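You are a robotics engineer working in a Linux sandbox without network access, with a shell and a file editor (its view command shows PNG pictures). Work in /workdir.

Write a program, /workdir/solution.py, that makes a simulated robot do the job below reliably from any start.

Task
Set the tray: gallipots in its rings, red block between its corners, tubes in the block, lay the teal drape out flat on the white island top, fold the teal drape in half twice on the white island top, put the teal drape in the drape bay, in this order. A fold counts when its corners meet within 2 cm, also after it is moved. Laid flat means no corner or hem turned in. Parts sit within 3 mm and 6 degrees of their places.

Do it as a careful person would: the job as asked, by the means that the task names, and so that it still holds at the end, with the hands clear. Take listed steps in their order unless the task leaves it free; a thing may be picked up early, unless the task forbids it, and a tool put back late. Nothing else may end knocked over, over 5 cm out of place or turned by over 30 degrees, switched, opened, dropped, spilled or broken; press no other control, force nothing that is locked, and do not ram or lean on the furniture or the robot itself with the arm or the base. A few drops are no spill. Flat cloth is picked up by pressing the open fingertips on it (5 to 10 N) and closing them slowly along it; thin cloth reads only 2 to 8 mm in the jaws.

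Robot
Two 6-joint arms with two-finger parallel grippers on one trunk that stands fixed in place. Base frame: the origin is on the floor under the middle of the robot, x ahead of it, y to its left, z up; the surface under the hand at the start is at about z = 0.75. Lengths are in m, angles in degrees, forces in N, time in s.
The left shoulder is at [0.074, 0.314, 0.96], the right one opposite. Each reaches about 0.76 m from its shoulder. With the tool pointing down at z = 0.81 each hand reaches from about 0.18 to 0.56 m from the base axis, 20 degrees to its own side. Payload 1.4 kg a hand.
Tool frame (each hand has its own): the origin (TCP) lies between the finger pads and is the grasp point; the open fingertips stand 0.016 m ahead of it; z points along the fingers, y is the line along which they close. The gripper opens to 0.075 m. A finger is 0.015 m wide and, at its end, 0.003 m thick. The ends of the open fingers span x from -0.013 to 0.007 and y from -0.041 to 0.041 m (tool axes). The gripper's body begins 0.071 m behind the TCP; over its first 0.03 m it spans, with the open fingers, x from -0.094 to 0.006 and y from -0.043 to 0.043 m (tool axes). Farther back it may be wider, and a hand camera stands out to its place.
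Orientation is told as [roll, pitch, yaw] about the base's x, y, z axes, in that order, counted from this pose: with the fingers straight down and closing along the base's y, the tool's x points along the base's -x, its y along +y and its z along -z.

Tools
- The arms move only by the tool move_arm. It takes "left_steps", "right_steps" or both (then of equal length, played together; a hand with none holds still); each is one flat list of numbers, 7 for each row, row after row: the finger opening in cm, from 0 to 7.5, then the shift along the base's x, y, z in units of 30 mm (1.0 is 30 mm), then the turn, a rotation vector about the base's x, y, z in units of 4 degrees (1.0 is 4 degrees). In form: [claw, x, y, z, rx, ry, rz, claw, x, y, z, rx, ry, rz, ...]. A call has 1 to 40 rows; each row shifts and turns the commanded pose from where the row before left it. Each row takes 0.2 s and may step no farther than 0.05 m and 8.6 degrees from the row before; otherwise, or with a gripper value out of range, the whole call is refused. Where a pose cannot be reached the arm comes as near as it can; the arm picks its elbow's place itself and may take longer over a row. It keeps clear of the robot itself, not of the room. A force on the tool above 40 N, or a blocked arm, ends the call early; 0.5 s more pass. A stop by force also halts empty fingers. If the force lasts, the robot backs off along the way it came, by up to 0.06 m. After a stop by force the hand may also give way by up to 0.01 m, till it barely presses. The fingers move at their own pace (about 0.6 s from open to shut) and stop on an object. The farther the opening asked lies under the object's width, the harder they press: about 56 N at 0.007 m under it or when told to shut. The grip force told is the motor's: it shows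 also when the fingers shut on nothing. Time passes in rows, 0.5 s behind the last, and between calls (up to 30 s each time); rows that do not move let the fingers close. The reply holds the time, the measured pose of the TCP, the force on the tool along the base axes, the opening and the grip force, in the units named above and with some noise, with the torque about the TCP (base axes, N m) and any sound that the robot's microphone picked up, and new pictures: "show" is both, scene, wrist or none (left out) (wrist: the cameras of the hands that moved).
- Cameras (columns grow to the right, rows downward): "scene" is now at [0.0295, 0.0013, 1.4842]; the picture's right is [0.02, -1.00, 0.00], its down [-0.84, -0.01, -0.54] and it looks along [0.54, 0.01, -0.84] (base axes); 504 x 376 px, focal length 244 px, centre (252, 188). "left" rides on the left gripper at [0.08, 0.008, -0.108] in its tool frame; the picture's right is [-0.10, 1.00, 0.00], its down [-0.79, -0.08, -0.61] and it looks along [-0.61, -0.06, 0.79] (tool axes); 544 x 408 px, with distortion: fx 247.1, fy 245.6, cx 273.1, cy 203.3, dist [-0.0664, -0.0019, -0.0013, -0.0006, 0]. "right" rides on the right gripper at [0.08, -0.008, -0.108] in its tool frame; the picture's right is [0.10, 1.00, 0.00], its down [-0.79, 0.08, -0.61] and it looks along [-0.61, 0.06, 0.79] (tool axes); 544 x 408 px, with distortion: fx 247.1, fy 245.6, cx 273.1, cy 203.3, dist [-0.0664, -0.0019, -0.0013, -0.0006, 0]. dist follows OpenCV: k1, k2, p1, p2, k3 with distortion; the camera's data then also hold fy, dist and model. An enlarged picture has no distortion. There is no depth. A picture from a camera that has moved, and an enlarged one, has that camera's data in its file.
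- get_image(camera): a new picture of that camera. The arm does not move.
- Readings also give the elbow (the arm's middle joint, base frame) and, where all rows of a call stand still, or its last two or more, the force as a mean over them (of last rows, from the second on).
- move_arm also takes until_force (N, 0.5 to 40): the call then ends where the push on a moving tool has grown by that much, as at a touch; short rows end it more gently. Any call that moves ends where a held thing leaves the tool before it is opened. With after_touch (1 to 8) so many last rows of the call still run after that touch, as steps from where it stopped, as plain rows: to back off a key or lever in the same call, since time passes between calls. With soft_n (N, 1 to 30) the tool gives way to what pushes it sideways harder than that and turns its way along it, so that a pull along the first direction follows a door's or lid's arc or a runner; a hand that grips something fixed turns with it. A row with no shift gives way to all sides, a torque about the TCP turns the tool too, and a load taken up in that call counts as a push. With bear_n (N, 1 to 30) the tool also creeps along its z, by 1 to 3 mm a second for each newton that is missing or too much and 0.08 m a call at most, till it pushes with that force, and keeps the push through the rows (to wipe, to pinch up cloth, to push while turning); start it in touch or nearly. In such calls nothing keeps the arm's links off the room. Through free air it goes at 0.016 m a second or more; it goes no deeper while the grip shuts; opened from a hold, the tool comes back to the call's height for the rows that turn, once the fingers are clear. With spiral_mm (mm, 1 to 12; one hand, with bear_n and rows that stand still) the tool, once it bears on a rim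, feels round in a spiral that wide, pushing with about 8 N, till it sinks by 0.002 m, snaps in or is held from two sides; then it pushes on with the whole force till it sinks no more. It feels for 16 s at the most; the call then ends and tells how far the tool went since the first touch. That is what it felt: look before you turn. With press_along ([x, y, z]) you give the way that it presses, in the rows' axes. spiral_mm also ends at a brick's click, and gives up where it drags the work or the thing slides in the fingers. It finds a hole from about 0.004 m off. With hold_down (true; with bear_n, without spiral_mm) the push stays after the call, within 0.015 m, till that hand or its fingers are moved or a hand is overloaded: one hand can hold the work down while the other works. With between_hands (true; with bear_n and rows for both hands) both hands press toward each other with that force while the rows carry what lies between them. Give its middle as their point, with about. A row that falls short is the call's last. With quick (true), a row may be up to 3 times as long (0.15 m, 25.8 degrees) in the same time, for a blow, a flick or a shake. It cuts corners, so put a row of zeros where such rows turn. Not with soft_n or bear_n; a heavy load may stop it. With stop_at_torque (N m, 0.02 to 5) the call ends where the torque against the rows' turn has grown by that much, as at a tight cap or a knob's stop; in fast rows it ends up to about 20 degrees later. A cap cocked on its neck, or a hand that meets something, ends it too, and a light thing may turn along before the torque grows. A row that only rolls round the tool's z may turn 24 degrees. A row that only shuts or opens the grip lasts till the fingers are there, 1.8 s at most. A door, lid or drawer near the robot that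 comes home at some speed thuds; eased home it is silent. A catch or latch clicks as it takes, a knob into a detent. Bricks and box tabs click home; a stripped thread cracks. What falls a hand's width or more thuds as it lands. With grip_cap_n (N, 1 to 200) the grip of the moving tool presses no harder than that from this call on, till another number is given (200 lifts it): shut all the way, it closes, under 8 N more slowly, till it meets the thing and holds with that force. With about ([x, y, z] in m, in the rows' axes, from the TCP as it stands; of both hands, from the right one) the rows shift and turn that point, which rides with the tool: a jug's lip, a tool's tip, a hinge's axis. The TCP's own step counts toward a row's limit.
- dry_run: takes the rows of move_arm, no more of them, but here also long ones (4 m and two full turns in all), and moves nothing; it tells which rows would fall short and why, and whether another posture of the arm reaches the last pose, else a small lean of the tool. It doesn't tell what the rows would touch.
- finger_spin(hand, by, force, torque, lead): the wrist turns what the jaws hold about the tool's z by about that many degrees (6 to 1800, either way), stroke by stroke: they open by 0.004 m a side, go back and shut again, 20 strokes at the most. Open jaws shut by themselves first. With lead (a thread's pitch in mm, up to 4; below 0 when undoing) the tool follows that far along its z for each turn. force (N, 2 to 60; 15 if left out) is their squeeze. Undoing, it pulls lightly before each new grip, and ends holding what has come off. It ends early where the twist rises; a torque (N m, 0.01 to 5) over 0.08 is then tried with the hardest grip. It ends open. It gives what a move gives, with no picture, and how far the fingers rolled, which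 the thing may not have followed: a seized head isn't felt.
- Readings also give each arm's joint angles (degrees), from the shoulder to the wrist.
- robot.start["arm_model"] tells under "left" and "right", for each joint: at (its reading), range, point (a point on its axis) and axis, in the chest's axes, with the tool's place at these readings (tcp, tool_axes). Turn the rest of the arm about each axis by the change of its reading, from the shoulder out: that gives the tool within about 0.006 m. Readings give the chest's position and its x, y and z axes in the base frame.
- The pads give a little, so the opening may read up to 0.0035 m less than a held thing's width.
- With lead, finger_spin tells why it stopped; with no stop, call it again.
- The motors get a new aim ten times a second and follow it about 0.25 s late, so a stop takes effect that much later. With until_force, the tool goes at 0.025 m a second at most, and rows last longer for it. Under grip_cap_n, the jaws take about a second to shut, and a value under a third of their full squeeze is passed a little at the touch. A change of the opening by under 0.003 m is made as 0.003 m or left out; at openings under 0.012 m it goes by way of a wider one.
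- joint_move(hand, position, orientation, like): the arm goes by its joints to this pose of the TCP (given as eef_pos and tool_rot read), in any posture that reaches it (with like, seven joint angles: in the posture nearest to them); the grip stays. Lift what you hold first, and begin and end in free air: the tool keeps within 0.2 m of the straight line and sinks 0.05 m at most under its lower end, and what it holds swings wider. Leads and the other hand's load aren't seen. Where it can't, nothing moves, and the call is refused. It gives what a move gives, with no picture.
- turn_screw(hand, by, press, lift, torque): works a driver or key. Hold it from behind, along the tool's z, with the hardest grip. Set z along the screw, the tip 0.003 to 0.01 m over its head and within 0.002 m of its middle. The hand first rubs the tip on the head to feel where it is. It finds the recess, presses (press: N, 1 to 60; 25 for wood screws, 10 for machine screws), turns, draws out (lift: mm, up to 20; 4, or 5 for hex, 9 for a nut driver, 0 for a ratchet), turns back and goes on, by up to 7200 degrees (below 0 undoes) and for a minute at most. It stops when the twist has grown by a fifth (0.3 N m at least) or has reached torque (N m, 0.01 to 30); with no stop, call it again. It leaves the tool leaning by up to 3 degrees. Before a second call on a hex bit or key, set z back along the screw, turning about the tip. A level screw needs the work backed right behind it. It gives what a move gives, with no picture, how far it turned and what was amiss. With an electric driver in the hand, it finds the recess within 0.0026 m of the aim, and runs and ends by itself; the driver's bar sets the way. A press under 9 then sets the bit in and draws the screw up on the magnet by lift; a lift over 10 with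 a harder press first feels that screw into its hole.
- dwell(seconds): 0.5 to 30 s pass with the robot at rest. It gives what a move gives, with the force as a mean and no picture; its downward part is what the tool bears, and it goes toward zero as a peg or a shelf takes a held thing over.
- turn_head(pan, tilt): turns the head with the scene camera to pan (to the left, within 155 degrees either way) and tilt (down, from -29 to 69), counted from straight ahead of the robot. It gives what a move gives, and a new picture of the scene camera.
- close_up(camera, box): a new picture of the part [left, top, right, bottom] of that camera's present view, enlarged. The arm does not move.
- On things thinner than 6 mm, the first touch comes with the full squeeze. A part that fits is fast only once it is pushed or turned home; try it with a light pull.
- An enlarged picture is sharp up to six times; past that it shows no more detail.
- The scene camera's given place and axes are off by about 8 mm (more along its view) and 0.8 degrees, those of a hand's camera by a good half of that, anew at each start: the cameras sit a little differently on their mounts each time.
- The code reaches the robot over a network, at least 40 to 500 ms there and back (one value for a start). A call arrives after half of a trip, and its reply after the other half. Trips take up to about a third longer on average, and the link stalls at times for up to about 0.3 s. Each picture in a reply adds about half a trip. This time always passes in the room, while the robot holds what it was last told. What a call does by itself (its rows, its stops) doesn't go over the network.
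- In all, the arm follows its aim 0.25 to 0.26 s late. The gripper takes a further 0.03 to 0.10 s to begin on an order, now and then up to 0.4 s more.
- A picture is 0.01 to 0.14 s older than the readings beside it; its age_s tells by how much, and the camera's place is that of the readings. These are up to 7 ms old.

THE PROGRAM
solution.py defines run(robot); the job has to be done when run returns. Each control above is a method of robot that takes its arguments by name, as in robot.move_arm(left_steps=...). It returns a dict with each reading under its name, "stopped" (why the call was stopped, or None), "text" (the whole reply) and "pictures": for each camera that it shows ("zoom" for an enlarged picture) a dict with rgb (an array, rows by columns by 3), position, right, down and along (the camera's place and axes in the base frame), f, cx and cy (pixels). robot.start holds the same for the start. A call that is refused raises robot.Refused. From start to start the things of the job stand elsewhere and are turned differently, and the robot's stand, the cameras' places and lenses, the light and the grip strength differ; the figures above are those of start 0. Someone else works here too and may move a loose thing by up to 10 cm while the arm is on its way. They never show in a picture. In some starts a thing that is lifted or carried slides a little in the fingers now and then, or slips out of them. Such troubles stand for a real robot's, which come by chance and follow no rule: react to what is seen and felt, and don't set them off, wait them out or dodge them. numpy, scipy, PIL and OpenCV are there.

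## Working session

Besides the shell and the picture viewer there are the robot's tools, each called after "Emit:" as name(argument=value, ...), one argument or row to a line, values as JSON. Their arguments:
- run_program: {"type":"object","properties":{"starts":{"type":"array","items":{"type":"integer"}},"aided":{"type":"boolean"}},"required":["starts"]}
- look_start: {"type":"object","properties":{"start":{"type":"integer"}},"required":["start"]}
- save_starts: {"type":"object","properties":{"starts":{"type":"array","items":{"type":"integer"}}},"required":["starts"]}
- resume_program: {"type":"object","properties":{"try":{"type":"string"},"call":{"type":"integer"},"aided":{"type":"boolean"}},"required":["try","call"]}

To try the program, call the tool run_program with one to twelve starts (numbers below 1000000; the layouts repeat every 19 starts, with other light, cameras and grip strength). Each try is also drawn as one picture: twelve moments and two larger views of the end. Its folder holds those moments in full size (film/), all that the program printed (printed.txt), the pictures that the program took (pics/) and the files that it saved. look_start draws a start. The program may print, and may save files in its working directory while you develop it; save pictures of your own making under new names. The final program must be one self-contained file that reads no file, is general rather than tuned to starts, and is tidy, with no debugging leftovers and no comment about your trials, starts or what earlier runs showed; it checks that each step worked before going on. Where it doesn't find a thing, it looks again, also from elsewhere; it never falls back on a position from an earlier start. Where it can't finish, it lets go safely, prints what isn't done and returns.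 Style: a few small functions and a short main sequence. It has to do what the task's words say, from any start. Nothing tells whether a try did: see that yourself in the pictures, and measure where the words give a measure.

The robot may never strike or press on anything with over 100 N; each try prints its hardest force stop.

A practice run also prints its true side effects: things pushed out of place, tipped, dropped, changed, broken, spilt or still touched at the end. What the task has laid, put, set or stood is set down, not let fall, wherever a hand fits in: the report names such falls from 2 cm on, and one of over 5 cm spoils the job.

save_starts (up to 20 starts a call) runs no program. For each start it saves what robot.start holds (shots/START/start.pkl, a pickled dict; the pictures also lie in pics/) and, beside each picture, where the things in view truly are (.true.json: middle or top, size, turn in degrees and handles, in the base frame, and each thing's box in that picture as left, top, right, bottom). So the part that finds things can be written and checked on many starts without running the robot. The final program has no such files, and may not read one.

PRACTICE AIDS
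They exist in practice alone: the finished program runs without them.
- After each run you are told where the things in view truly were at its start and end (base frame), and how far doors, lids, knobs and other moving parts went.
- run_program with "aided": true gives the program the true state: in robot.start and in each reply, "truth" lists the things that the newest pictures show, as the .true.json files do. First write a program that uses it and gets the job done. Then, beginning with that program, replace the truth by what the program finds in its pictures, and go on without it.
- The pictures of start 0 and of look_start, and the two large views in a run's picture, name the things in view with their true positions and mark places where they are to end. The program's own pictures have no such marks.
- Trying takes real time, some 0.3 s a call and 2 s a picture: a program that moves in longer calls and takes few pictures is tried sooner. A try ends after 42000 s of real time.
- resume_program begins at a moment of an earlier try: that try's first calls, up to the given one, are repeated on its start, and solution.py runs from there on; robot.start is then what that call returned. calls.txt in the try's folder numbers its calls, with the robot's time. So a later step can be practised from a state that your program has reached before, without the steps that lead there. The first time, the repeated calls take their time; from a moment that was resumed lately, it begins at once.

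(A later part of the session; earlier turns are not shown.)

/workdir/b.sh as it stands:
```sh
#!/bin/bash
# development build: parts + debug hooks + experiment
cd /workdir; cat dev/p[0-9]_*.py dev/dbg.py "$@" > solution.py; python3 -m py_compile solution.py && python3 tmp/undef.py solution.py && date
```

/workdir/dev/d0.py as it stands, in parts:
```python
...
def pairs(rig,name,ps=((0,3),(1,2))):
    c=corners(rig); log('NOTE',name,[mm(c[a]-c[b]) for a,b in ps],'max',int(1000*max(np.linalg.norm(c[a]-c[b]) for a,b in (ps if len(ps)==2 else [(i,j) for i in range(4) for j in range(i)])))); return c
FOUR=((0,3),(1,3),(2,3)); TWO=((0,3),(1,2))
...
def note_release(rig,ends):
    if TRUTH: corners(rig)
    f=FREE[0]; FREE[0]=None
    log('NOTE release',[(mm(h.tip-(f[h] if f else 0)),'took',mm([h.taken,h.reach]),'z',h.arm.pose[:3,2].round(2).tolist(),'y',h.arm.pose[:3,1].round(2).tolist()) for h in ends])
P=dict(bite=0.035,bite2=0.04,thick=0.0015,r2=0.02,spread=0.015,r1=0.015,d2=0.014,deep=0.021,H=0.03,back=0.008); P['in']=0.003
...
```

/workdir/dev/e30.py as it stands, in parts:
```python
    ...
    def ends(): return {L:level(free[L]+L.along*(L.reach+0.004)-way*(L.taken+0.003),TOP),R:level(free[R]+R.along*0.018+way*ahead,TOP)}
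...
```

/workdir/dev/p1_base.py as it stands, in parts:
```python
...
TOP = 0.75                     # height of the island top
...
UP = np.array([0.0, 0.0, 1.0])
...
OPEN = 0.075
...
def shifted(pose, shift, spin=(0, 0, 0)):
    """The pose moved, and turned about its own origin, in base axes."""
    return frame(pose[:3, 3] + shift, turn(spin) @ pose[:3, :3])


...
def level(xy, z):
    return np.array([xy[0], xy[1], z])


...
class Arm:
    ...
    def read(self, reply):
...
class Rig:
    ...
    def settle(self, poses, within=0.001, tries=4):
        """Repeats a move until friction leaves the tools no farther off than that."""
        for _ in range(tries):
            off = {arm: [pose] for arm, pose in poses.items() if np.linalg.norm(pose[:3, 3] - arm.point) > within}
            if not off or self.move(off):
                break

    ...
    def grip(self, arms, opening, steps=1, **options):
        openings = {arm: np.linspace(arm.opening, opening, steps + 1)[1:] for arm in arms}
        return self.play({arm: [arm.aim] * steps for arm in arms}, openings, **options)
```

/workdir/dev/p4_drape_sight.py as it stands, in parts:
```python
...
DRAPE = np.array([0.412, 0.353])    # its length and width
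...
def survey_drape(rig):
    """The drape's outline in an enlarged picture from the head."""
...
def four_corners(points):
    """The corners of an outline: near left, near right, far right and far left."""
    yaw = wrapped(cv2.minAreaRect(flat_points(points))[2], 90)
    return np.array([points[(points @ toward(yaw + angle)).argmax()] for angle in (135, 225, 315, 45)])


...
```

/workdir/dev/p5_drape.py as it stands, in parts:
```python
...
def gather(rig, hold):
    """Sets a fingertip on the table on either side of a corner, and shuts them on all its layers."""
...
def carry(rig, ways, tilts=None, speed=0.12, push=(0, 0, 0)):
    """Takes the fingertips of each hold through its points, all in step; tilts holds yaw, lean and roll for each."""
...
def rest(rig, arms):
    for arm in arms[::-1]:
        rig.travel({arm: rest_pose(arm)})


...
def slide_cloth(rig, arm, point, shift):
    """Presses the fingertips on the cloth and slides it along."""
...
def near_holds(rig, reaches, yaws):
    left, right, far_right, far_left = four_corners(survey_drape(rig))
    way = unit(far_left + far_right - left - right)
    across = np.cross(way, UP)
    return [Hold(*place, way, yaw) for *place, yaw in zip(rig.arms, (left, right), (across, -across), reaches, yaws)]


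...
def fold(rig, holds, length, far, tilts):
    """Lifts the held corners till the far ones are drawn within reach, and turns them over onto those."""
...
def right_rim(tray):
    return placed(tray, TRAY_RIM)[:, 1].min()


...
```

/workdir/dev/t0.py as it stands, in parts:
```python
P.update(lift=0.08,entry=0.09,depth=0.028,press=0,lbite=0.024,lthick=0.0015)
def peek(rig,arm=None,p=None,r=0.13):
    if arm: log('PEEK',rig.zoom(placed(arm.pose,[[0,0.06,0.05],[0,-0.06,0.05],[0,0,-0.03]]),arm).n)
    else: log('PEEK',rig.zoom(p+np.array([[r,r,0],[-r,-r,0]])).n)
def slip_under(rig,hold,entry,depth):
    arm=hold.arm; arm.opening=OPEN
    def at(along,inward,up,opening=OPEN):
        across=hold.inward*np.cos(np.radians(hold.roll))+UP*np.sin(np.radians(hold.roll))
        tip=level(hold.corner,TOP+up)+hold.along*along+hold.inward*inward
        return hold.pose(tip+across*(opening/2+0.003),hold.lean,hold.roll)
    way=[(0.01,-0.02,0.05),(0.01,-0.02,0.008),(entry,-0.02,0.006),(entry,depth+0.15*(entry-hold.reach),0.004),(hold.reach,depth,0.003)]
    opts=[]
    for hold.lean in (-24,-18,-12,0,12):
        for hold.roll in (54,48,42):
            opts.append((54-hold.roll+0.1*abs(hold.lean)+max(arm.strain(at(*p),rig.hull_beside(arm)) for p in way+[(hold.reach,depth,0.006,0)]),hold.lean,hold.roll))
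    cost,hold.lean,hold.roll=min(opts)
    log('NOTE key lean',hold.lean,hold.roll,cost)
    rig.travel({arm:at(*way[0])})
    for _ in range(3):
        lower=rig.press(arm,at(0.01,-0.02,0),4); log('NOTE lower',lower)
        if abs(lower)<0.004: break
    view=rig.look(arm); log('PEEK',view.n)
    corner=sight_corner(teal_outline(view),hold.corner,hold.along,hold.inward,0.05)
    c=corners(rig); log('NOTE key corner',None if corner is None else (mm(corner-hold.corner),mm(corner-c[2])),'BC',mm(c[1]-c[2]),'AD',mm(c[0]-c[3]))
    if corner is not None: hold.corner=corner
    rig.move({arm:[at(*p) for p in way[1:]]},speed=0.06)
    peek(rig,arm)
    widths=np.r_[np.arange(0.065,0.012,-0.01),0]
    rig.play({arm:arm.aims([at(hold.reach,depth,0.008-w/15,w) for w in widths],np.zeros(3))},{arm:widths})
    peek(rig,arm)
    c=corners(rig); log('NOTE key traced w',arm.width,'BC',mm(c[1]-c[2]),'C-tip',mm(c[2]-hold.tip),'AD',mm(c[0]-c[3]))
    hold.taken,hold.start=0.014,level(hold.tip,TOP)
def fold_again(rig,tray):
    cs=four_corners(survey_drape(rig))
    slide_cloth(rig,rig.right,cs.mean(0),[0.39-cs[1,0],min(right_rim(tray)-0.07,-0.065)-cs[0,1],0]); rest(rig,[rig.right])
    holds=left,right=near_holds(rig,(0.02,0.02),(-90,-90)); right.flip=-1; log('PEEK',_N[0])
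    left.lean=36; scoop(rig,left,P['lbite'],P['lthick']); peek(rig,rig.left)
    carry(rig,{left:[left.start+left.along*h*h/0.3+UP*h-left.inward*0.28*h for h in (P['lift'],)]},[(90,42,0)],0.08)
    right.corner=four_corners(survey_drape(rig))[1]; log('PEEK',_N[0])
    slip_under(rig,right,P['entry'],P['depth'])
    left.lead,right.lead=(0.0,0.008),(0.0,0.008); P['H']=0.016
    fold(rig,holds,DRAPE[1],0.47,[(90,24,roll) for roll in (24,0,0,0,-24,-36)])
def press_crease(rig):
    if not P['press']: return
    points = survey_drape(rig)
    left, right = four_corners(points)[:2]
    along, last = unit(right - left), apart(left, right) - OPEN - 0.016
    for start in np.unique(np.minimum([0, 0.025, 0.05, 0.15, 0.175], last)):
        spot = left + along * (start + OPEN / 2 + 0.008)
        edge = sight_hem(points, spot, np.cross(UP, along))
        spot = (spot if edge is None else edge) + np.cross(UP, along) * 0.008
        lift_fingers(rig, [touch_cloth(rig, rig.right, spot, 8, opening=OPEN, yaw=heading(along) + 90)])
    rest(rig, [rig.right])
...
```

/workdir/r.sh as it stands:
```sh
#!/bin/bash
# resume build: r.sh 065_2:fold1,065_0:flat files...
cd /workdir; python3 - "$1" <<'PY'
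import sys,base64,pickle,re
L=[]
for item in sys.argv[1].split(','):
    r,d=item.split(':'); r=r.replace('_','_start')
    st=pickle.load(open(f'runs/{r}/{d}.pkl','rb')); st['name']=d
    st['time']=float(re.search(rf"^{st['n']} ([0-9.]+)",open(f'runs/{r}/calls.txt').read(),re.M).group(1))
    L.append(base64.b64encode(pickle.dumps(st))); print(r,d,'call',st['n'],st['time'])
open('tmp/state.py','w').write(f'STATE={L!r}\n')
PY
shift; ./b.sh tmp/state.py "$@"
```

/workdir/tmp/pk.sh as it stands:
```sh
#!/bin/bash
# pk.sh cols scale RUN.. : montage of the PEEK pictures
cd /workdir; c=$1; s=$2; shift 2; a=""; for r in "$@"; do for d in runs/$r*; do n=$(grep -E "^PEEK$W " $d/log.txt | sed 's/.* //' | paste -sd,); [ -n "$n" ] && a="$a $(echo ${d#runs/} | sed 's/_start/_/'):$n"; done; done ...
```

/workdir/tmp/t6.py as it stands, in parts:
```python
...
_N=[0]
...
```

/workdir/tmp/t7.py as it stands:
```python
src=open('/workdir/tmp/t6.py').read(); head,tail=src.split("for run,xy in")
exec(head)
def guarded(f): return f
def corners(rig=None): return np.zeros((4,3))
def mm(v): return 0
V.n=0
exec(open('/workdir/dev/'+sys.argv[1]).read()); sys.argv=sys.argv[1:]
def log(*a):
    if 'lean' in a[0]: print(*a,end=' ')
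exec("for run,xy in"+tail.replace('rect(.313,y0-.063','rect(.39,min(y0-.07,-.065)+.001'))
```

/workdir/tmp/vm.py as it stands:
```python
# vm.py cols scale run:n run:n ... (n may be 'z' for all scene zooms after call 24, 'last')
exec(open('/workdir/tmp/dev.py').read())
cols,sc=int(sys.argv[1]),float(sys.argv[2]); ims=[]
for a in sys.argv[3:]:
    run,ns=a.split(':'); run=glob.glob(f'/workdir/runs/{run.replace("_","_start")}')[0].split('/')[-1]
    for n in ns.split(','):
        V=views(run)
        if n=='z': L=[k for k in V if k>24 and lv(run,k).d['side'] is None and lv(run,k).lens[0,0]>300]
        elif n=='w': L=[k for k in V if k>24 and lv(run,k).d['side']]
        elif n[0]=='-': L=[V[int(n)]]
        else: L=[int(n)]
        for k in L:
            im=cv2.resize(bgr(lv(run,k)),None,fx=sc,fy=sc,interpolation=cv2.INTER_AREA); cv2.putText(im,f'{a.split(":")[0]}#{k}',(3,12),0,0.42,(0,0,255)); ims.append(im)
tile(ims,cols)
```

```bash
cd /workdir && python3 - <<'EOF'
s=open('dev/t0.py').read()
a=s.index("def fold_again"); b=s.index("def press_crease")
s=s[:a]+'''def raised(hold,h): return hold.start+hold.along*h*h/0.3+UP*h-hold.inward*0.12*h
def fold_again(rig,tray):
    cs=four_corners(survey_drape(rig))
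    slide_cloth(rig,rig.right,cs.mean(0),[0.385-cs[1,0],min(right_rim(tray)-0.1,-0.065)-cs[0,1],0]); rest(rig,[rig.right])
    holds=left,right=near_holds(rig,(0.014,0.02),(-45,-90)); right.flip=-1; log('PEEK',_N[0])
    gather(rig,left); peek(rig,rig.left)
    carry(rig,{left:[raised(left,P['lift'])]},[(70,42,0)],0.08)
    right.corner=four_corners(survey_drape(rig))[1]; log('PEEK',_N[0])
    slip_under(rig,right,P['entry'],P['depth'])
    carry(rig,{right:[raised(right,0.04),raised(right,0.075)],left:[raised(left,0.05),raised(left,0.015)]},[(90,30,18),(90,48,0)],0.08)
    rig.grip([rig.left],OPEN,2); carry(rig,{left:[left.tip+UP*0.05]})
    left.reach=0.02; peek(rig,p=left.corner+left.along*0.08)
    slip_under(rig,left,P['entry'],P['depth'])
    left.lead,right.lead=(0.0,0.014),(0.0,0.014); P['H']=0.018
    fold(rig,holds,DRAPE[1],0.46,[(90,24,roll) for roll in (24,0,0,0,-24,-36)])
def let_go(rig, ends):
    rig.settle({hold.arm: shifted(hold.arm.pose, end - hold.tip) for hold, end in ends.items()}, 0.0015, 2)
    note_release(rig, ends)
    rig.grip(rig.arms, 0.04, 2); pairs(rig,'key opened',FOUR)
    carry(rig, {hold: level(hold.tip,TOP) + np.array([[0.02,0.014],[0.05,0.011],[0.06,0.03],[0.03,0.09]])@[hold.inward,UP] for hold in ends},speed=0.06)
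    rest(rig, rig.arms)
'''+s[b:]
s=s.replace("(-24,-18,-12,0,12)","(-24,-18,-12,0,12,18,24)")
open('dev/t0.py','w').write(s)
EOF
sed -i 's/min(y0-.07,/min(y0-.1,/; s/rect(.39,/rect(.385,/' tmp/t7.py; python3 tmp/t7.py t0.py fold2; ./r.sh 081_4:fold1,081_10:turned dev/d0.py dev/t0.py
```

```text
 036_start14 (0.428, 0.08)
NOTE key lean -24 54 9.718787650628975 NOTE key lean 24 48 9.122043852469654 release [array([ 0.28, -0.41, -0.87]), array([-0.28,  0.41, -0.87])]   fold2 ok 6.8s

 036_start5 (0.478, 0.13)
NOTE key lean -24 54 9.749382865813352    left stand 0.125 obstacle -0.003 carry<fold_again<attempt
NOTE key lean 12 54 1.2000000000000002 release [array([ 0.  , -0.41, -0.91]), array([-0.37,  0.41, -0.83])]   fold2 ok 5.2s

 036_start17 (0.428, 0.23)
NOTE key lean -24 54 9.742552176729077 NOTE key lean 12 54 1.2000000000000002 release [array([-0.1 , -0.41, -0.91]), array([-0.37,  0.41, -0.83])]   fold2 ok 4.3s

 036_start5 (0.478, 0.23)
NOTE key lean -24 54 9.746558901877325 NOTE key lean 12 54 1.2000000000000002 release [array([-0.1 , -0.41, -0.91]), array([-0.37,  0.41, -0.83])]   fold2 ok 4.7s
081_start4 fold1 call 86 153.6
081_start10 turned call 139 263.0
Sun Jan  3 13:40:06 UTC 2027
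```

```bash
cd /workdir && python3 - <<'EOF'
s=open('dev/t0.py').read()
s=s.replace("[(90,30,18),(90,48,0)],0.08)","[(90,30,18),((90,48,0),(90,24,12))],0.08)")
open('dev/t0.py','w').write(s)
EOF
./r.sh 081_4:fold1,081_10:turned dev/d0.py dev/t0.py
```

```text
081_start4 fold1 call 86 153.6
081_start10 turned call 139 263.0
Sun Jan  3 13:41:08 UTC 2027
```

Emit:
resume_program(
  try="081_start4",
  call=86,
  aided=true,
)

```text
start 4: the program ran to its end; ended at 285 s after 82 calls; force stops 0; side effects: none; picture: runs/088_start4/film.png
truly, at the start (base frame, m): steel gallipot middle [0.306, 0.308, 0.765], turned -158.0 degrees; steel gallipot middle [0.438, 0.328, 0.765], turned -105.0 degrees; red tube block middle [0.497, 0.331, 0.764], turned -91.0 degrees; flushing tube middle [0.553, 0.345, 0.794], turned -90.0 degrees; flushing tube middle [0.597, 0.345, 0.794], turned -90.0 degrees; teal drape middle [0.443, -0.259, 0.756], its own corners [[0.305, -0.148, 0.751], [0.378, -0.493, 0.751], [0.554, -0.357, 0.751], [0.486, -0.026, 0.751]], 47% lying open; white island top top [0.525, -0.215, 0.75], turned -90.0 degrees; drape bay top [0.536, 0.13, 0.754], turned -90.0 degrees; transfer tray middle [0.478, 0.13, 0.76], turned -90.0 degrees; island labels drawer middle [0.41, 0.065, 0.617], slid to 0.0 (shut 0.0, open 0.361); white tube stand middle [0.575, 0.345, 0.763], turned -90.0 degrees
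truly, at the end (base frame, m): steel gallipot middle [0.306, 0.308, 0.765], turned -158.0 degrees; steel gallipot middle [0.438, 0.328, 0.765], turned -105.0 degrees; red tube block middle [0.497, 0.331, 0.764], turned -91.0 degrees; flushing tube middle [0.553, 0.345, 0.794], turned -90.0 degrees; flushing tube middle [0.597, 0.345, 0.794], turned -90.0 degrees; teal drape middle [0.393, -0.165, 0.756], its own corners [[0.487, -0.257, 0.753], [0.493, -0.234, 0.753], [0.487, -0.24, 0.757], [0.486, -0.256, 0.751]], 26% lying open; white island top top [0.525, -0.215, 0.75], turned -90.0 degrees; drape bay top [0.536, 0.13, 0.754], turned -90.0 degrees; island denuding drawer middle [0.41, -0.545, 0.617], slid to 0.0 (shut 0.0, open 0.361)
truly, parts that move: island labels drawer slides from 0 (shut) to 361 (open) mm: 0 at the start, 0 to 0 on the way, 0 at the end; island denuding drawer slides from 0 (shut) to 361 (open) mm: 0 at the start, 0 to 0 on the way, 0 at the end; island tissue drawer slides from 0 (shut) to 361 (open) mm: 0 at the start, 0 to 0 on the way, 0 at the end; island blocks drawer slides from 0 (shut) to 361 (open) mm: 0 at the start, 0 to 0 on the way, 0 at the end; island fourth cable flap turns from 0 (shut) to 95 (open) degrees: -0 at the start, -0 to -0 on the way, -0 at the end
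```

Emit:
resume_program(
  try="081_start10",
  call=139,
  aided=true,
)

```text
start 10: the program ran to its end; ended at 364 s after 65 calls; force stops 0; side effects: none; picture: runs/089_start10/film.png
truly, at the start (base frame, m): steel gallipot middle [0.323, 0.312, 0.765], turned 144.0 degrees; steel gallipot middle [0.421, 0.3, 0.765], turned -82.0 degrees; red tube block middle [0.497, 0.337, 0.764], turned -100.0 degrees; flushing tube middle [0.571, 0.342, 0.794], turned -99.0 degrees; flushing tube middle [0.615, 0.335, 0.794], turned -99.0 degrees; teal drape middle [0.485, -0.261, 0.756], its own corners [[0.338, -0.164, 0.751], [0.444, -0.501, 0.751], [0.605, -0.347, 0.751], [0.507, -0.026, 0.751]], 47% lying open; white island top top [0.525, -0.215, 0.75], turned -90.0 degrees; drape bay top [0.536, 0.13, 0.754], turned -90.0 degrees; transfer tray middle [0.478, 0.13, 0.76], turned -90.0 degrees; island labels drawer middle [0.41, 0.065, 0.617], slid to 0.0 (shut 0.0, open 0.361); white tube stand middle [0.593, 0.339, 0.763], turned -99.0 degrees
truly, at the end (base frame, m): steel gallipot middle [0.323, 0.312, 0.765], turned 144.0 degrees; steel gallipot middle [0.421, 0.3, 0.765], turned -82.0 degrees; red tube block middle [0.497, 0.337, 0.764], turned -100.0 degrees; flushing tube middle [0.571, 0.342, 0.794], turned -99.0 degrees; flushing tube middle [0.615, 0.335, 0.794], turned -99.0 degrees; teal drape middle [0.375, -0.149, 0.761], its own corners [[0.431, -0.253, 0.756], [0.446, -0.24, 0.773], [0.441, -0.244, 0.779], [0.439, -0.25, 0.751]], 22% lying open; white island top top [0.525, -0.215, 0.75], turned -90.0 degrees; drape bay top [0.536, 0.13, 0.754], turned -90.0 degrees; island denuding drawer middle [0.41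, -0.545, 0.617], slid to 0.0 (shut 0.0, open 0.361)
truly, parts that move: island labels drawer slides from 0 (shut) to 361 (open) mm: 0 at the start, 0 to 0 on the way, 0 at the end; island denuding drawer slides from 0 (shut) to 361 (open) mm: 0 at the start, 0 to 0 on the way, 0 at the end; island fourth cable flap turns from 0 (shut) to 95 (open) degrees: -0 at the start, -0 to -0 on the way, -0 at the end; island tissue drawer slides from 0 (shut) to 361 (open) mm: 0 at the start, 0 to 0 on the way, 0 at the end; island blocks drawer slides from 0 (shut) to 361 (open) mm: 0 at the start, 0 to 0 on the way, 0 at the end
```

```bash
cd /workdir; grep -h NOTE runs/08[89]_start*/log.txt | grep -v "free\|closer\|sides\|lower" | cut -c1-200; tmp/pk.sh 5 0.62 088 089
```

```text
NOTE pressed [[1, -1, 7], [1, 7, 13]] max 14
NOTE turned [[0, -2, 6], [6, 4, 14]] max 15
NOTE key gather l 0.0023 lean 42 [13. 15.]
NOTE key lean -24 42 77.18474293331063
NOTE key corner ([-11, -3, 0], [-4, 2, 1]) BC [3, 5, 12] AD [0, -1, 6]
NOTE clearance 0.03
NOTE key traced w 0.0025 BC [-2, 3, 3] C-tip [-5, -23, 11] AD [0, -1, 7]
NOTE key lean 18 54 44.7001992541444
NOTE key corner ([-32, -15, 0], [-34, 164, -81]) BC [0, 2, 3] AD [-1, -1, 7]
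NOTE key traced w 0.0023 BC [0, 2, 3] C-tip [-2, -149, 68] AD [0, -1, 7]
NOTE release [([-26, -34, 14], 'took', [14, 20], 'z', [-0.05, -0.42, -0.91], 'y', [0.99, 0.06, -0.09]), ([-32, 31, 17], 'took', [14, 20], 'z', [-0.39, 0.39, -0.83], 'y', [0.92, 0.07, -0.4])]
NOTE key opened [[1, -1, 2], [-1, 26, 29], [-6, 20, 28]] max 38
NOTE fold2 [[1, -1, 2], [7, 22, 2], [1, 16, 6]] max 23
NOTE key gather l 0.0026 lean 36 [12. 12.]
NOTE key lean -24 42 102.28950548822813
NOTE key corner ([-7, -14, 0], [-14, -15, 1]) BC [2, 0, 11] AD [-1, -2, 9]
NOTE key traced w 0.0026 BC [-6, 0, 10] C-tip [0, -13, 15] AD [-1, -1, 8]
NOTE key lean 18 54 49.745608458814374
NOTE key corner None BC [2, -2, 11] AD [-2, -2, 9]
NOTE key traced w 0.0021 BC [2, -2, 11] C-tip [-38, -143, 71] AD [-2, -2, 9]
NOTE release [([-29, -26, 14], 'took', [14, 20], 'z', [-0.09, -0.41, -0.91], 'y', [1.0, -0.03, -0.09]), ([-28, 29, 16], 'took', [14, 20], 'z', [-0.52, 0.43, -0.74], 'y', [0.81, -0.03, -0.58])]
NOTE key opened [[-8, -4, 1], [2, 8, 30], [-7, 3, 34]] max 34
NOTE fold2 [[-8, -3, 5], [7, 10, 22], [2, 6, 28]] max 28
```

View /workdir/tmp/m.png

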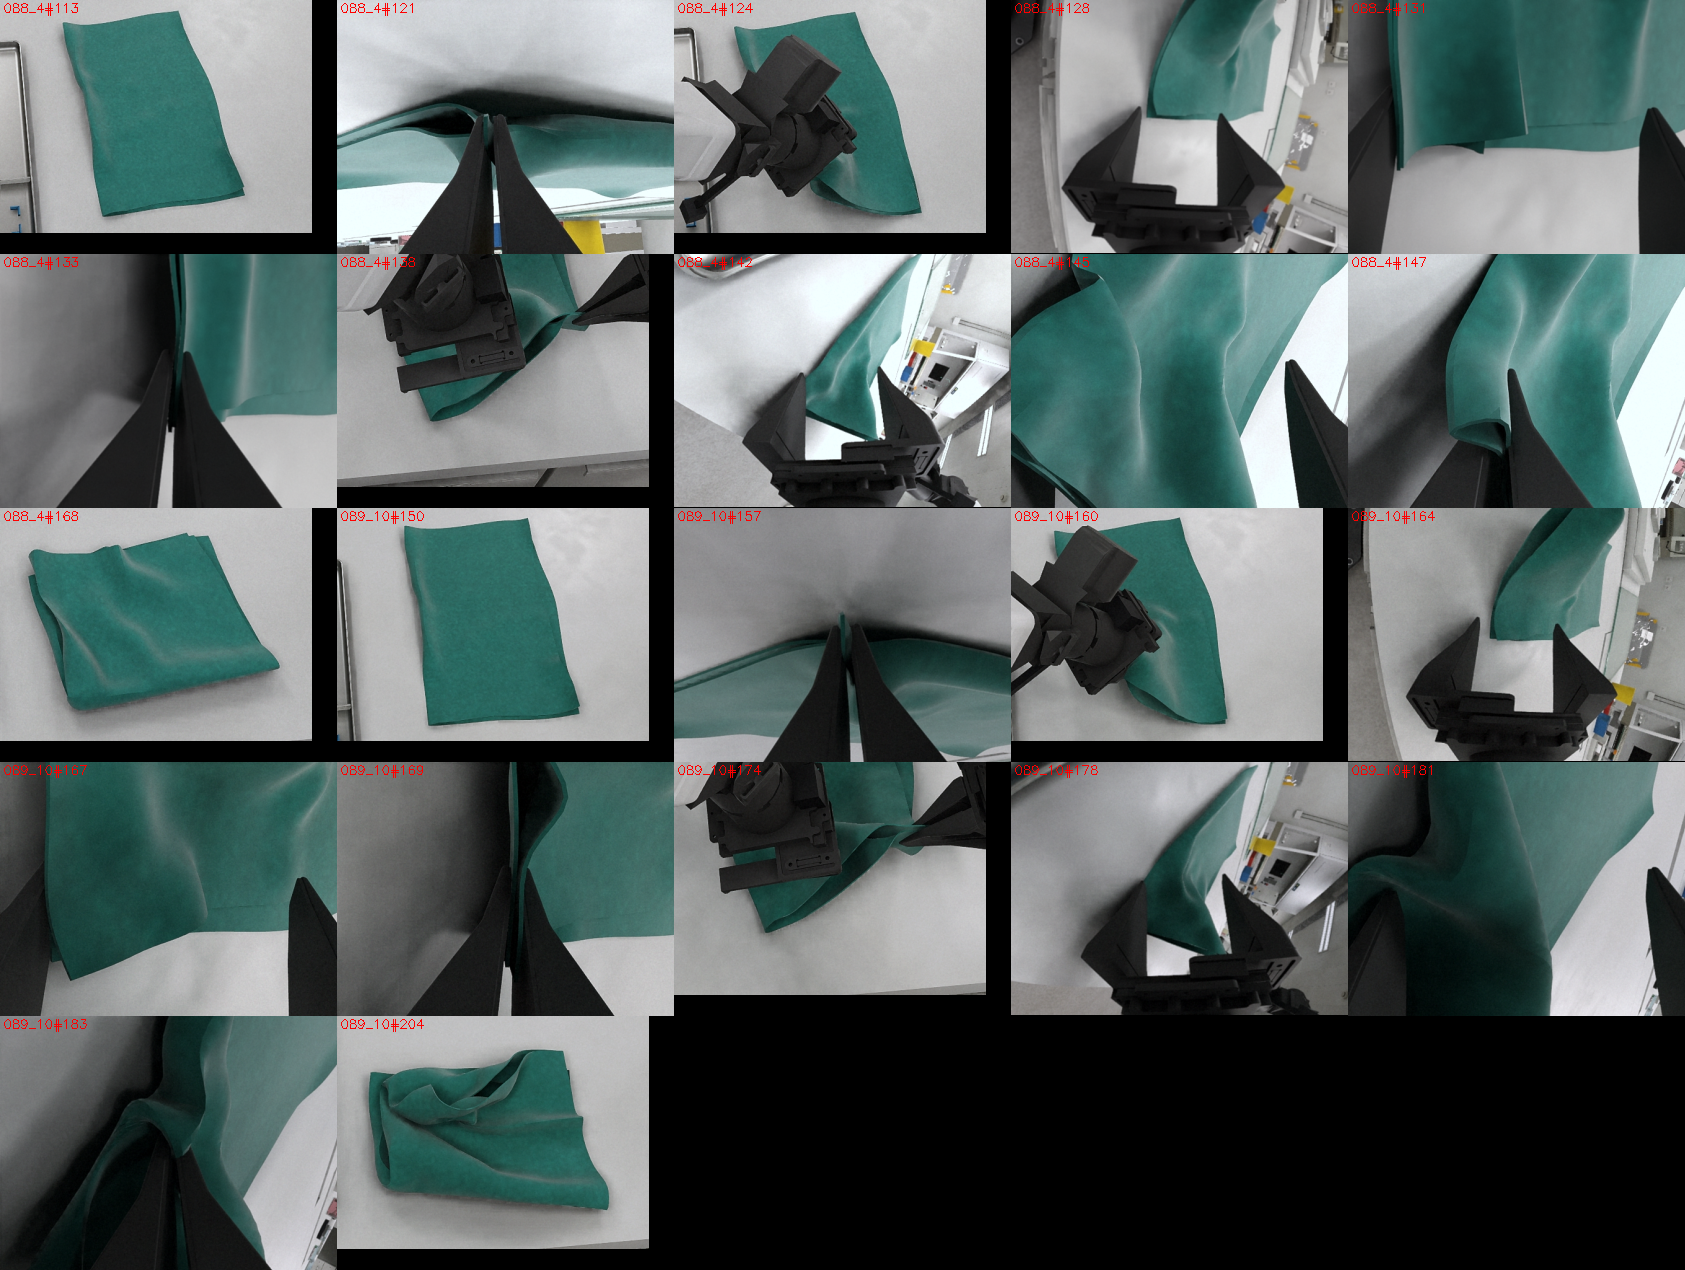

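```bash
cd /workdir && python3 - <<'EOF'
s=open('dev/t0.py').read()
a=s.index("    carry(rig,{right:[raised(right,0.04)"); b=s.index("def let_go")
s=s[:a]+'''    left.lead,right.lead=(0.0,0.014),(0.0,0.014); P['H']=0.018
    if not P['two']:
        left.lead=(0,0.006)
        return fold(rig,holds,DRAPE[1],0.46,[((yaw,24,roll),(90,24,roll)) for yaw,roll in zip((90,90,90,90,110,120),(24,0,0,0,-24,-36))])
    carry(rig,{right:[raised(right,0.04),raised(right,0.075)],left:[raised(left,0.05),raised(left,0.015)]},[(90,30,18),((90,48,-6),(90,24,12))],0.08)
    rig.grip([rig.left],OPEN,2); carry(rig,{left:[left.tip+UP*0.06]}); rest(rig,[rig.left])
    left.reach=0.02; left.corner=four_corners(survey_drape(rig))[0]; log('PEEK',_N[0])
    slip_under(rig,left,P['entry'],P['depth'])
    fold(rig,holds,DRAPE[1],0.46,[(90,24,roll) for roll in (24,0,0,0,-24,-36)])
'''+s[b:]
s=s.replace("[(70,42,0)]","[(90,42,0)]").replace("-hold.inward*0.12*h","+hold.inward*0.1*h").replace("press=0,","press=0,two=0,")
s=s.replace("    peek(rig,arm)\n    widths","    widths")
open('dev/t0.py','w').write(s)
EOF
python3 tmp/t7.py t0.py fold2; ./r.sh 081_4:fold1,081_10:turned dev/d0.py dev/t0.py
```

```text
 036_start14 (0.428, 0.08)
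NOTE key lean -18 54 1.8 release [array([ 0.19, -0.35, -0.92]), array([-0.28,  0.41, -0.87])]   fold2 ok 4.6s

 036_start5 (0.478, 0.13)
   left stand 0.148 obstacle -0.007 carry<fold_again<attempt
NOTE key lean -18 54 1.8 release [array([-0.01, -0.35, -0.94]), array([-0.37,  0.41, -0.83])]   fold2 ok 3.9s

 036_start17 (0.428, 0.23)
NOTE key lean -18 54 1.8 release [array([-0.11, -0.35, -0.93]), array([-0.37,  0.41, -0.83])]   fold2 ok 3.2s

 036_start5 (0.478, 0.23)
NOTE key lean -18 54 1.8 release [array([-0.11, -0.35, -0.93]), array([-0.37,  0.41, -0.83])]   fold2 ok 3.6s
081_start4 fold1 call 86 153.6
081_start10 turned call 139 263.0
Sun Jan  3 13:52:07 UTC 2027
```

Emit:
resume_program(
  try="081_start10",
  call=139,
  aided=true,
)

```text
start 10: the program ran to its end; ended at 356 s after 50 calls; force stops 0; side effects: none; picture: runs/090_start10/film.png
truly, at the start (base frame, m): steel gallipot middle [0.323, 0.312, 0.765], turned 144.0 degrees; steel gallipot middle [0.421, 0.3, 0.765], turned -82.0 degrees; red tube block middle [0.497, 0.337, 0.764], turned -100.0 degrees; flushing tube middle [0.571, 0.342, 0.794], turned -99.0 degrees; flushing tube middle [0.615, 0.335, 0.794], turned -99.0 degrees; teal drape middle [0.485, -0.261, 0.756], its own corners [[0.338, -0.164, 0.751], [0.444, -0.501, 0.751], [0.605, -0.347, 0.751], [0.507, -0.026, 0.751]], 47% lying open; white island top top [0.525, -0.215, 0.75], turned -90.0 degrees; drape bay top [0.536, 0.13, 0.754], turned -90.0 degrees; transfer tray middle [0.478, 0.13, 0.76], turned -90.0 degrees; island labels drawer middle [0.41, 0.065, 0.617], slid to 0.0 (shut 0.0, open 0.361); white tube stand middle [0.593, 0.339, 0.763], turned -99.0 degrees
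truly, at the end (base frame, m): steel gallipot middle [0.323, 0.312, 0.765], turned 144.0 degrees; steel gallipot middle [0.421, 0.3, 0.765], turned -82.0 degrees; red tube block middle [0.497, 0.337, 0.764], turned -100.0 degrees; flushing tube middle [0.571, 0.342, 0.794], turned -99.0 degrees; flushing tube middle [0.615, 0.335, 0.794], turned -99.0 degrees; teal drape middle [0.397, -0.201, 0.758], its own corners [[0.462, -0.305, 0.753], [0.468, -0.297, 0.754], [0.464, -0.284, 0.767], [0.463, -0.302, 0.751]], 25% lying open; white island top top [0.525, -0.215, 0.75], turned -90.0 degrees; drape bay top [0.536, 0.13, 0.754], turned -90.0 degrees; island denuding drawer middle [0.41, -0.545, 0.617], slid to 0.0 (shut 0.0, open 0.361)
truly, parts that move: island labels drawer slides from 0 (shut) to 361 (open) mm: 0 at the start, 0 to 0 on the way, 0 at the end; island denuding drawer slides from 0 (shut) to 361 (open) mm: 0 at the start, 0 to 0 on the way, 0 at the end; island fourth cable flap turns from 0 (shut) to 95 (open) degrees: -0 at the start, -0 to -0 on the way, -0 at the end; island tissue drawer slides from 0 (shut) to 361 (open) mm: 0 at the start, 0 to 0 on the way, 0 at the end; island blocks drawer slides from 0 (shut) to 361 (open) mm: 0 at the start, 0 to 0 on the way, 0 at the end
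```

```bash
cd /workdir && sed -i 's/two=0/two=1/' dev/t0.py; ./r.sh 081_4:fold1,081_10:turned dev/d0.py dev/t0.py
```

```text
081_start4 fold1 call 86 153.6
081_start10 turned call 139 263.0
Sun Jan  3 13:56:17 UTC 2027
```

Emit:
resume_program(
  try="081_start10",
  call=139,
  aided=true,
)

```text
start 10: the program ran to its end; ended at 377 s after 65 calls; force stops 0; side effects: none; picture: runs/091_start10/film.png
truly, at the start (base frame, m): steel gallipot middle [0.323, 0.312, 0.765], turned 144.0 degrees; steel gallipot middle [0.421, 0.3, 0.765], turned -82.0 degrees; red tube block middle [0.497, 0.337, 0.764], turned -100.0 degrees; flushing tube middle [0.571, 0.342, 0.794], turned -99.0 degrees; flushing tube middle [0.615, 0.335, 0.794], turned -99.0 degrees; teal drape middle [0.485, -0.261, 0.756], its own corners [[0.338, -0.164, 0.751], [0.444, -0.501, 0.751], [0.605, -0.347, 0.751], [0.507, -0.026, 0.751]], 47% lying open; white island top top [0.525, -0.215, 0.75], turned -90.0 degrees; drape bay top [0.536, 0.13, 0.754], turned -90.0 degrees; transfer tray middle [0.478, 0.13, 0.76], turned -90.0 degrees; island labels drawer middle [0.41, 0.065, 0.617], slid to 0.0 (shut 0.0, open 0.361); white tube stand middle [0.593, 0.339, 0.763], turned -99.0 degrees
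truly, at the end (base frame, m): steel gallipot middle [0.323, 0.312, 0.765], turned 144.0 degrees; steel gallipot middle [0.421, 0.3, 0.765], turned -82.0 degrees; red tube block middle [0.497, 0.337, 0.764], turned -100.0 degrees; flushing tube middle [0.571, 0.342, 0.794], turned -99.0 degrees; flushing tube middle [0.615, 0.335, 0.794], turned -99.0 degrees; teal drape middle [0.392, -0.179, 0.755], its own corners [[0.48, -0.278, 0.753], [0.488, -0.265, 0.754], [0.477, -0.269, 0.756], [0.481, -0.275, 0.751]], 27% lying open; white island top top [0.525, -0.215, 0.75], turned -90.0 degrees; drape bay top [0.536, 0.13, 0.754], turned -90.0 degrees; island denuding drawer middle [0.41, -0.545, 0.617], slid to 0.0 (shut 0.0, open 0.361)
truly, parts that move: island labels drawer slides from 0 (shut) to 361 (open) mm: 0 at the start, 0 to 0 on the way, 0 at the end; island denuding drawer slides from 0 (shut) to 361 (open) mm: 0 at the start, 0 to 0 on the way, 0 at the end; island fourth cable flap turns from 0 (shut) to 95 (open) degrees: -0 at the start, -0 to -0 on the way, -0 at the end; island tissue drawer slides from 0 (shut) to 361 (open) mm: 0 at the start, 0 to 0 on the way, 0 at the end; island blocks drawer slides from 0 (shut) to 361 (open) mm: 0 at the start, 0 to 0 on the way, 0 at the end
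```

```bash
cd /workdir; grep -h NOTE runs/09[01]_start*/log.txt | grep -v "free\|sides\|lower" | cut -c1-200; tmp/pk.sh 5 0.62 090 091
```

```text
NOTE key gather l 0.0026 lean 36 [13. 12.]
NOTE key lean -24 42 65.17978566511339
NOTE key corner ([-7, -15, 0], [-13, -16, 1]) BC [2, 1, 12] AD [-1, -1, 9]
NOTE key traced w 0.0029 BC [-14, -3, 19] C-tip [18, -10, -7] AD [-1, -1, 10]
NOTE closer 0.0196
NOTE closer 0.0226
NOTE closer 0.0217
NOTE release [([-20, -24, 16], 'took', [13, 13], 'z', [0.17, -0.38, -0.91], 'y', [0.76, -0.53, 0.36]), ([-27, 32, 16], 'took', [14, 20], 'z', [-0.35, 0.43, -0.83], 'y', [0.92, -0.03, -0.4])]
NOTE key opened [[-1, -2, 7], [-4, 11, 30], [-13, 26, 35]] max 45
NOTE fold2 [[-1, -3, 2], [5, 5, 3], [1, 18, 16]] max 25
NOTE key gather l 0.0026 lean 36 [11. 11.]
NOTE key lean -24 42 46.956712612280185
NOTE key corner ([-5, -14, 0], [-13, -14, 1]) BC [2, 3, 9] AD [-1, -1, 9]
NOTE key traced w 0.0026 BC [-6, 5, 8] C-tip [2, -6, 12] AD [-1, -1, 9]
NOTE key lean 12 54 1.4970012781346873
NOTE key corner ([0, -2, 0], [-56, 159, -85]) BC [2, 2, 9] AD [-1, -1, 10]
NOTE key traced w 0.0018 BC [2, 2, 9] C-tip [28, -137, 75] AD [-1, -1, 10]
NOTE closer 0.0034
NOTE closer 0.0198
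NOTE closer 0.0213
NOTE release [([-30, -29, 16], 'took', [14, 20], 'z', [0.07, -0.4, -0.91], 'y', [0.99, -0.03, 0.09]), ([-25, 32, 17], 'took', [14, 20], 'z', [-0.35, 0.43, -0.83], 'y', [0.92, -0.03, -0.4])]
NOTE key opened [[-1, -3, 5], [-6, 19, 35], [-12, 13, 32]] max 40
NOTE fold2 [[-1, -3, 2], [7, 10, 3], [-4, 6, 5]] max 15
```

View /workdir/tmp/m.png

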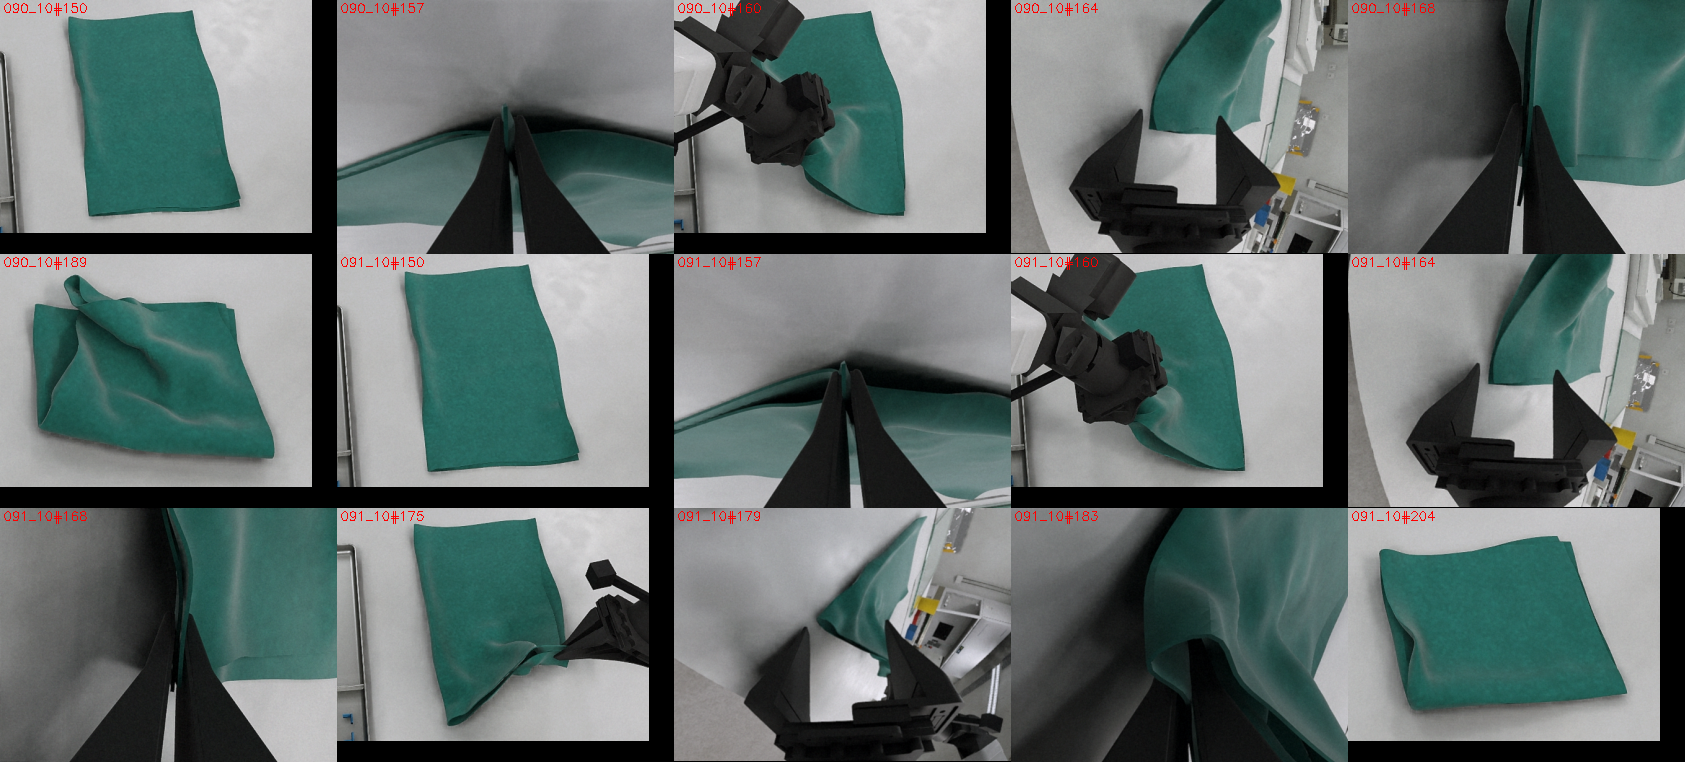

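```bash
cd /workdir
grep -h "NOTE size\|DRAPE" runs/081_start3/log.txt runs/081_start5/log.txt | grep size | cut -c1-100 | paste -sd' '; python3 tmp/vm.py 6 0.5 081_5:z 081_3:z | tail -1
```

```text
NOTE size [-14. -23.  -2.   1.] 14 NOTE size [-13. -24.  -3.  -0.] 12 NOTE size [-12. -24.  -2.   0.] 12 NOTE size [-10. -28.  -2.  -1.] 11 NOTE size [-13. -30.  -2.   2.] 17 NOTE size [ -4. -29.  -1.  -1.] 11 NOTE size [ -6. -26.  -2.   0.] 10 NOTE size [ -6. -28.  -1.   0.] 11 NOTE size [-24. -32.  -2.   2.] 14 NOTE size [-21. -30.  -2.  -0.] 14 NOTE size [-18. -30.  -1.  -2.] 14 NOTE size [-20. -31.  -2.   0.] 14 NOTE size [-16. -30.  -0.   5.] 15 NOTE size [-16. -27.  -1.   3.] 14 NOTE size [-14. -26.  -0.   3.] 14 NOTE size [-15. -27.  -2.   3.] 14 NOTE size [  0.  -0.  -0. -32.] 26 NOTE size [  3.  -2.  -0. -33.] 24 NOTE size [  0.  -4.  -1. -31.] 29
```

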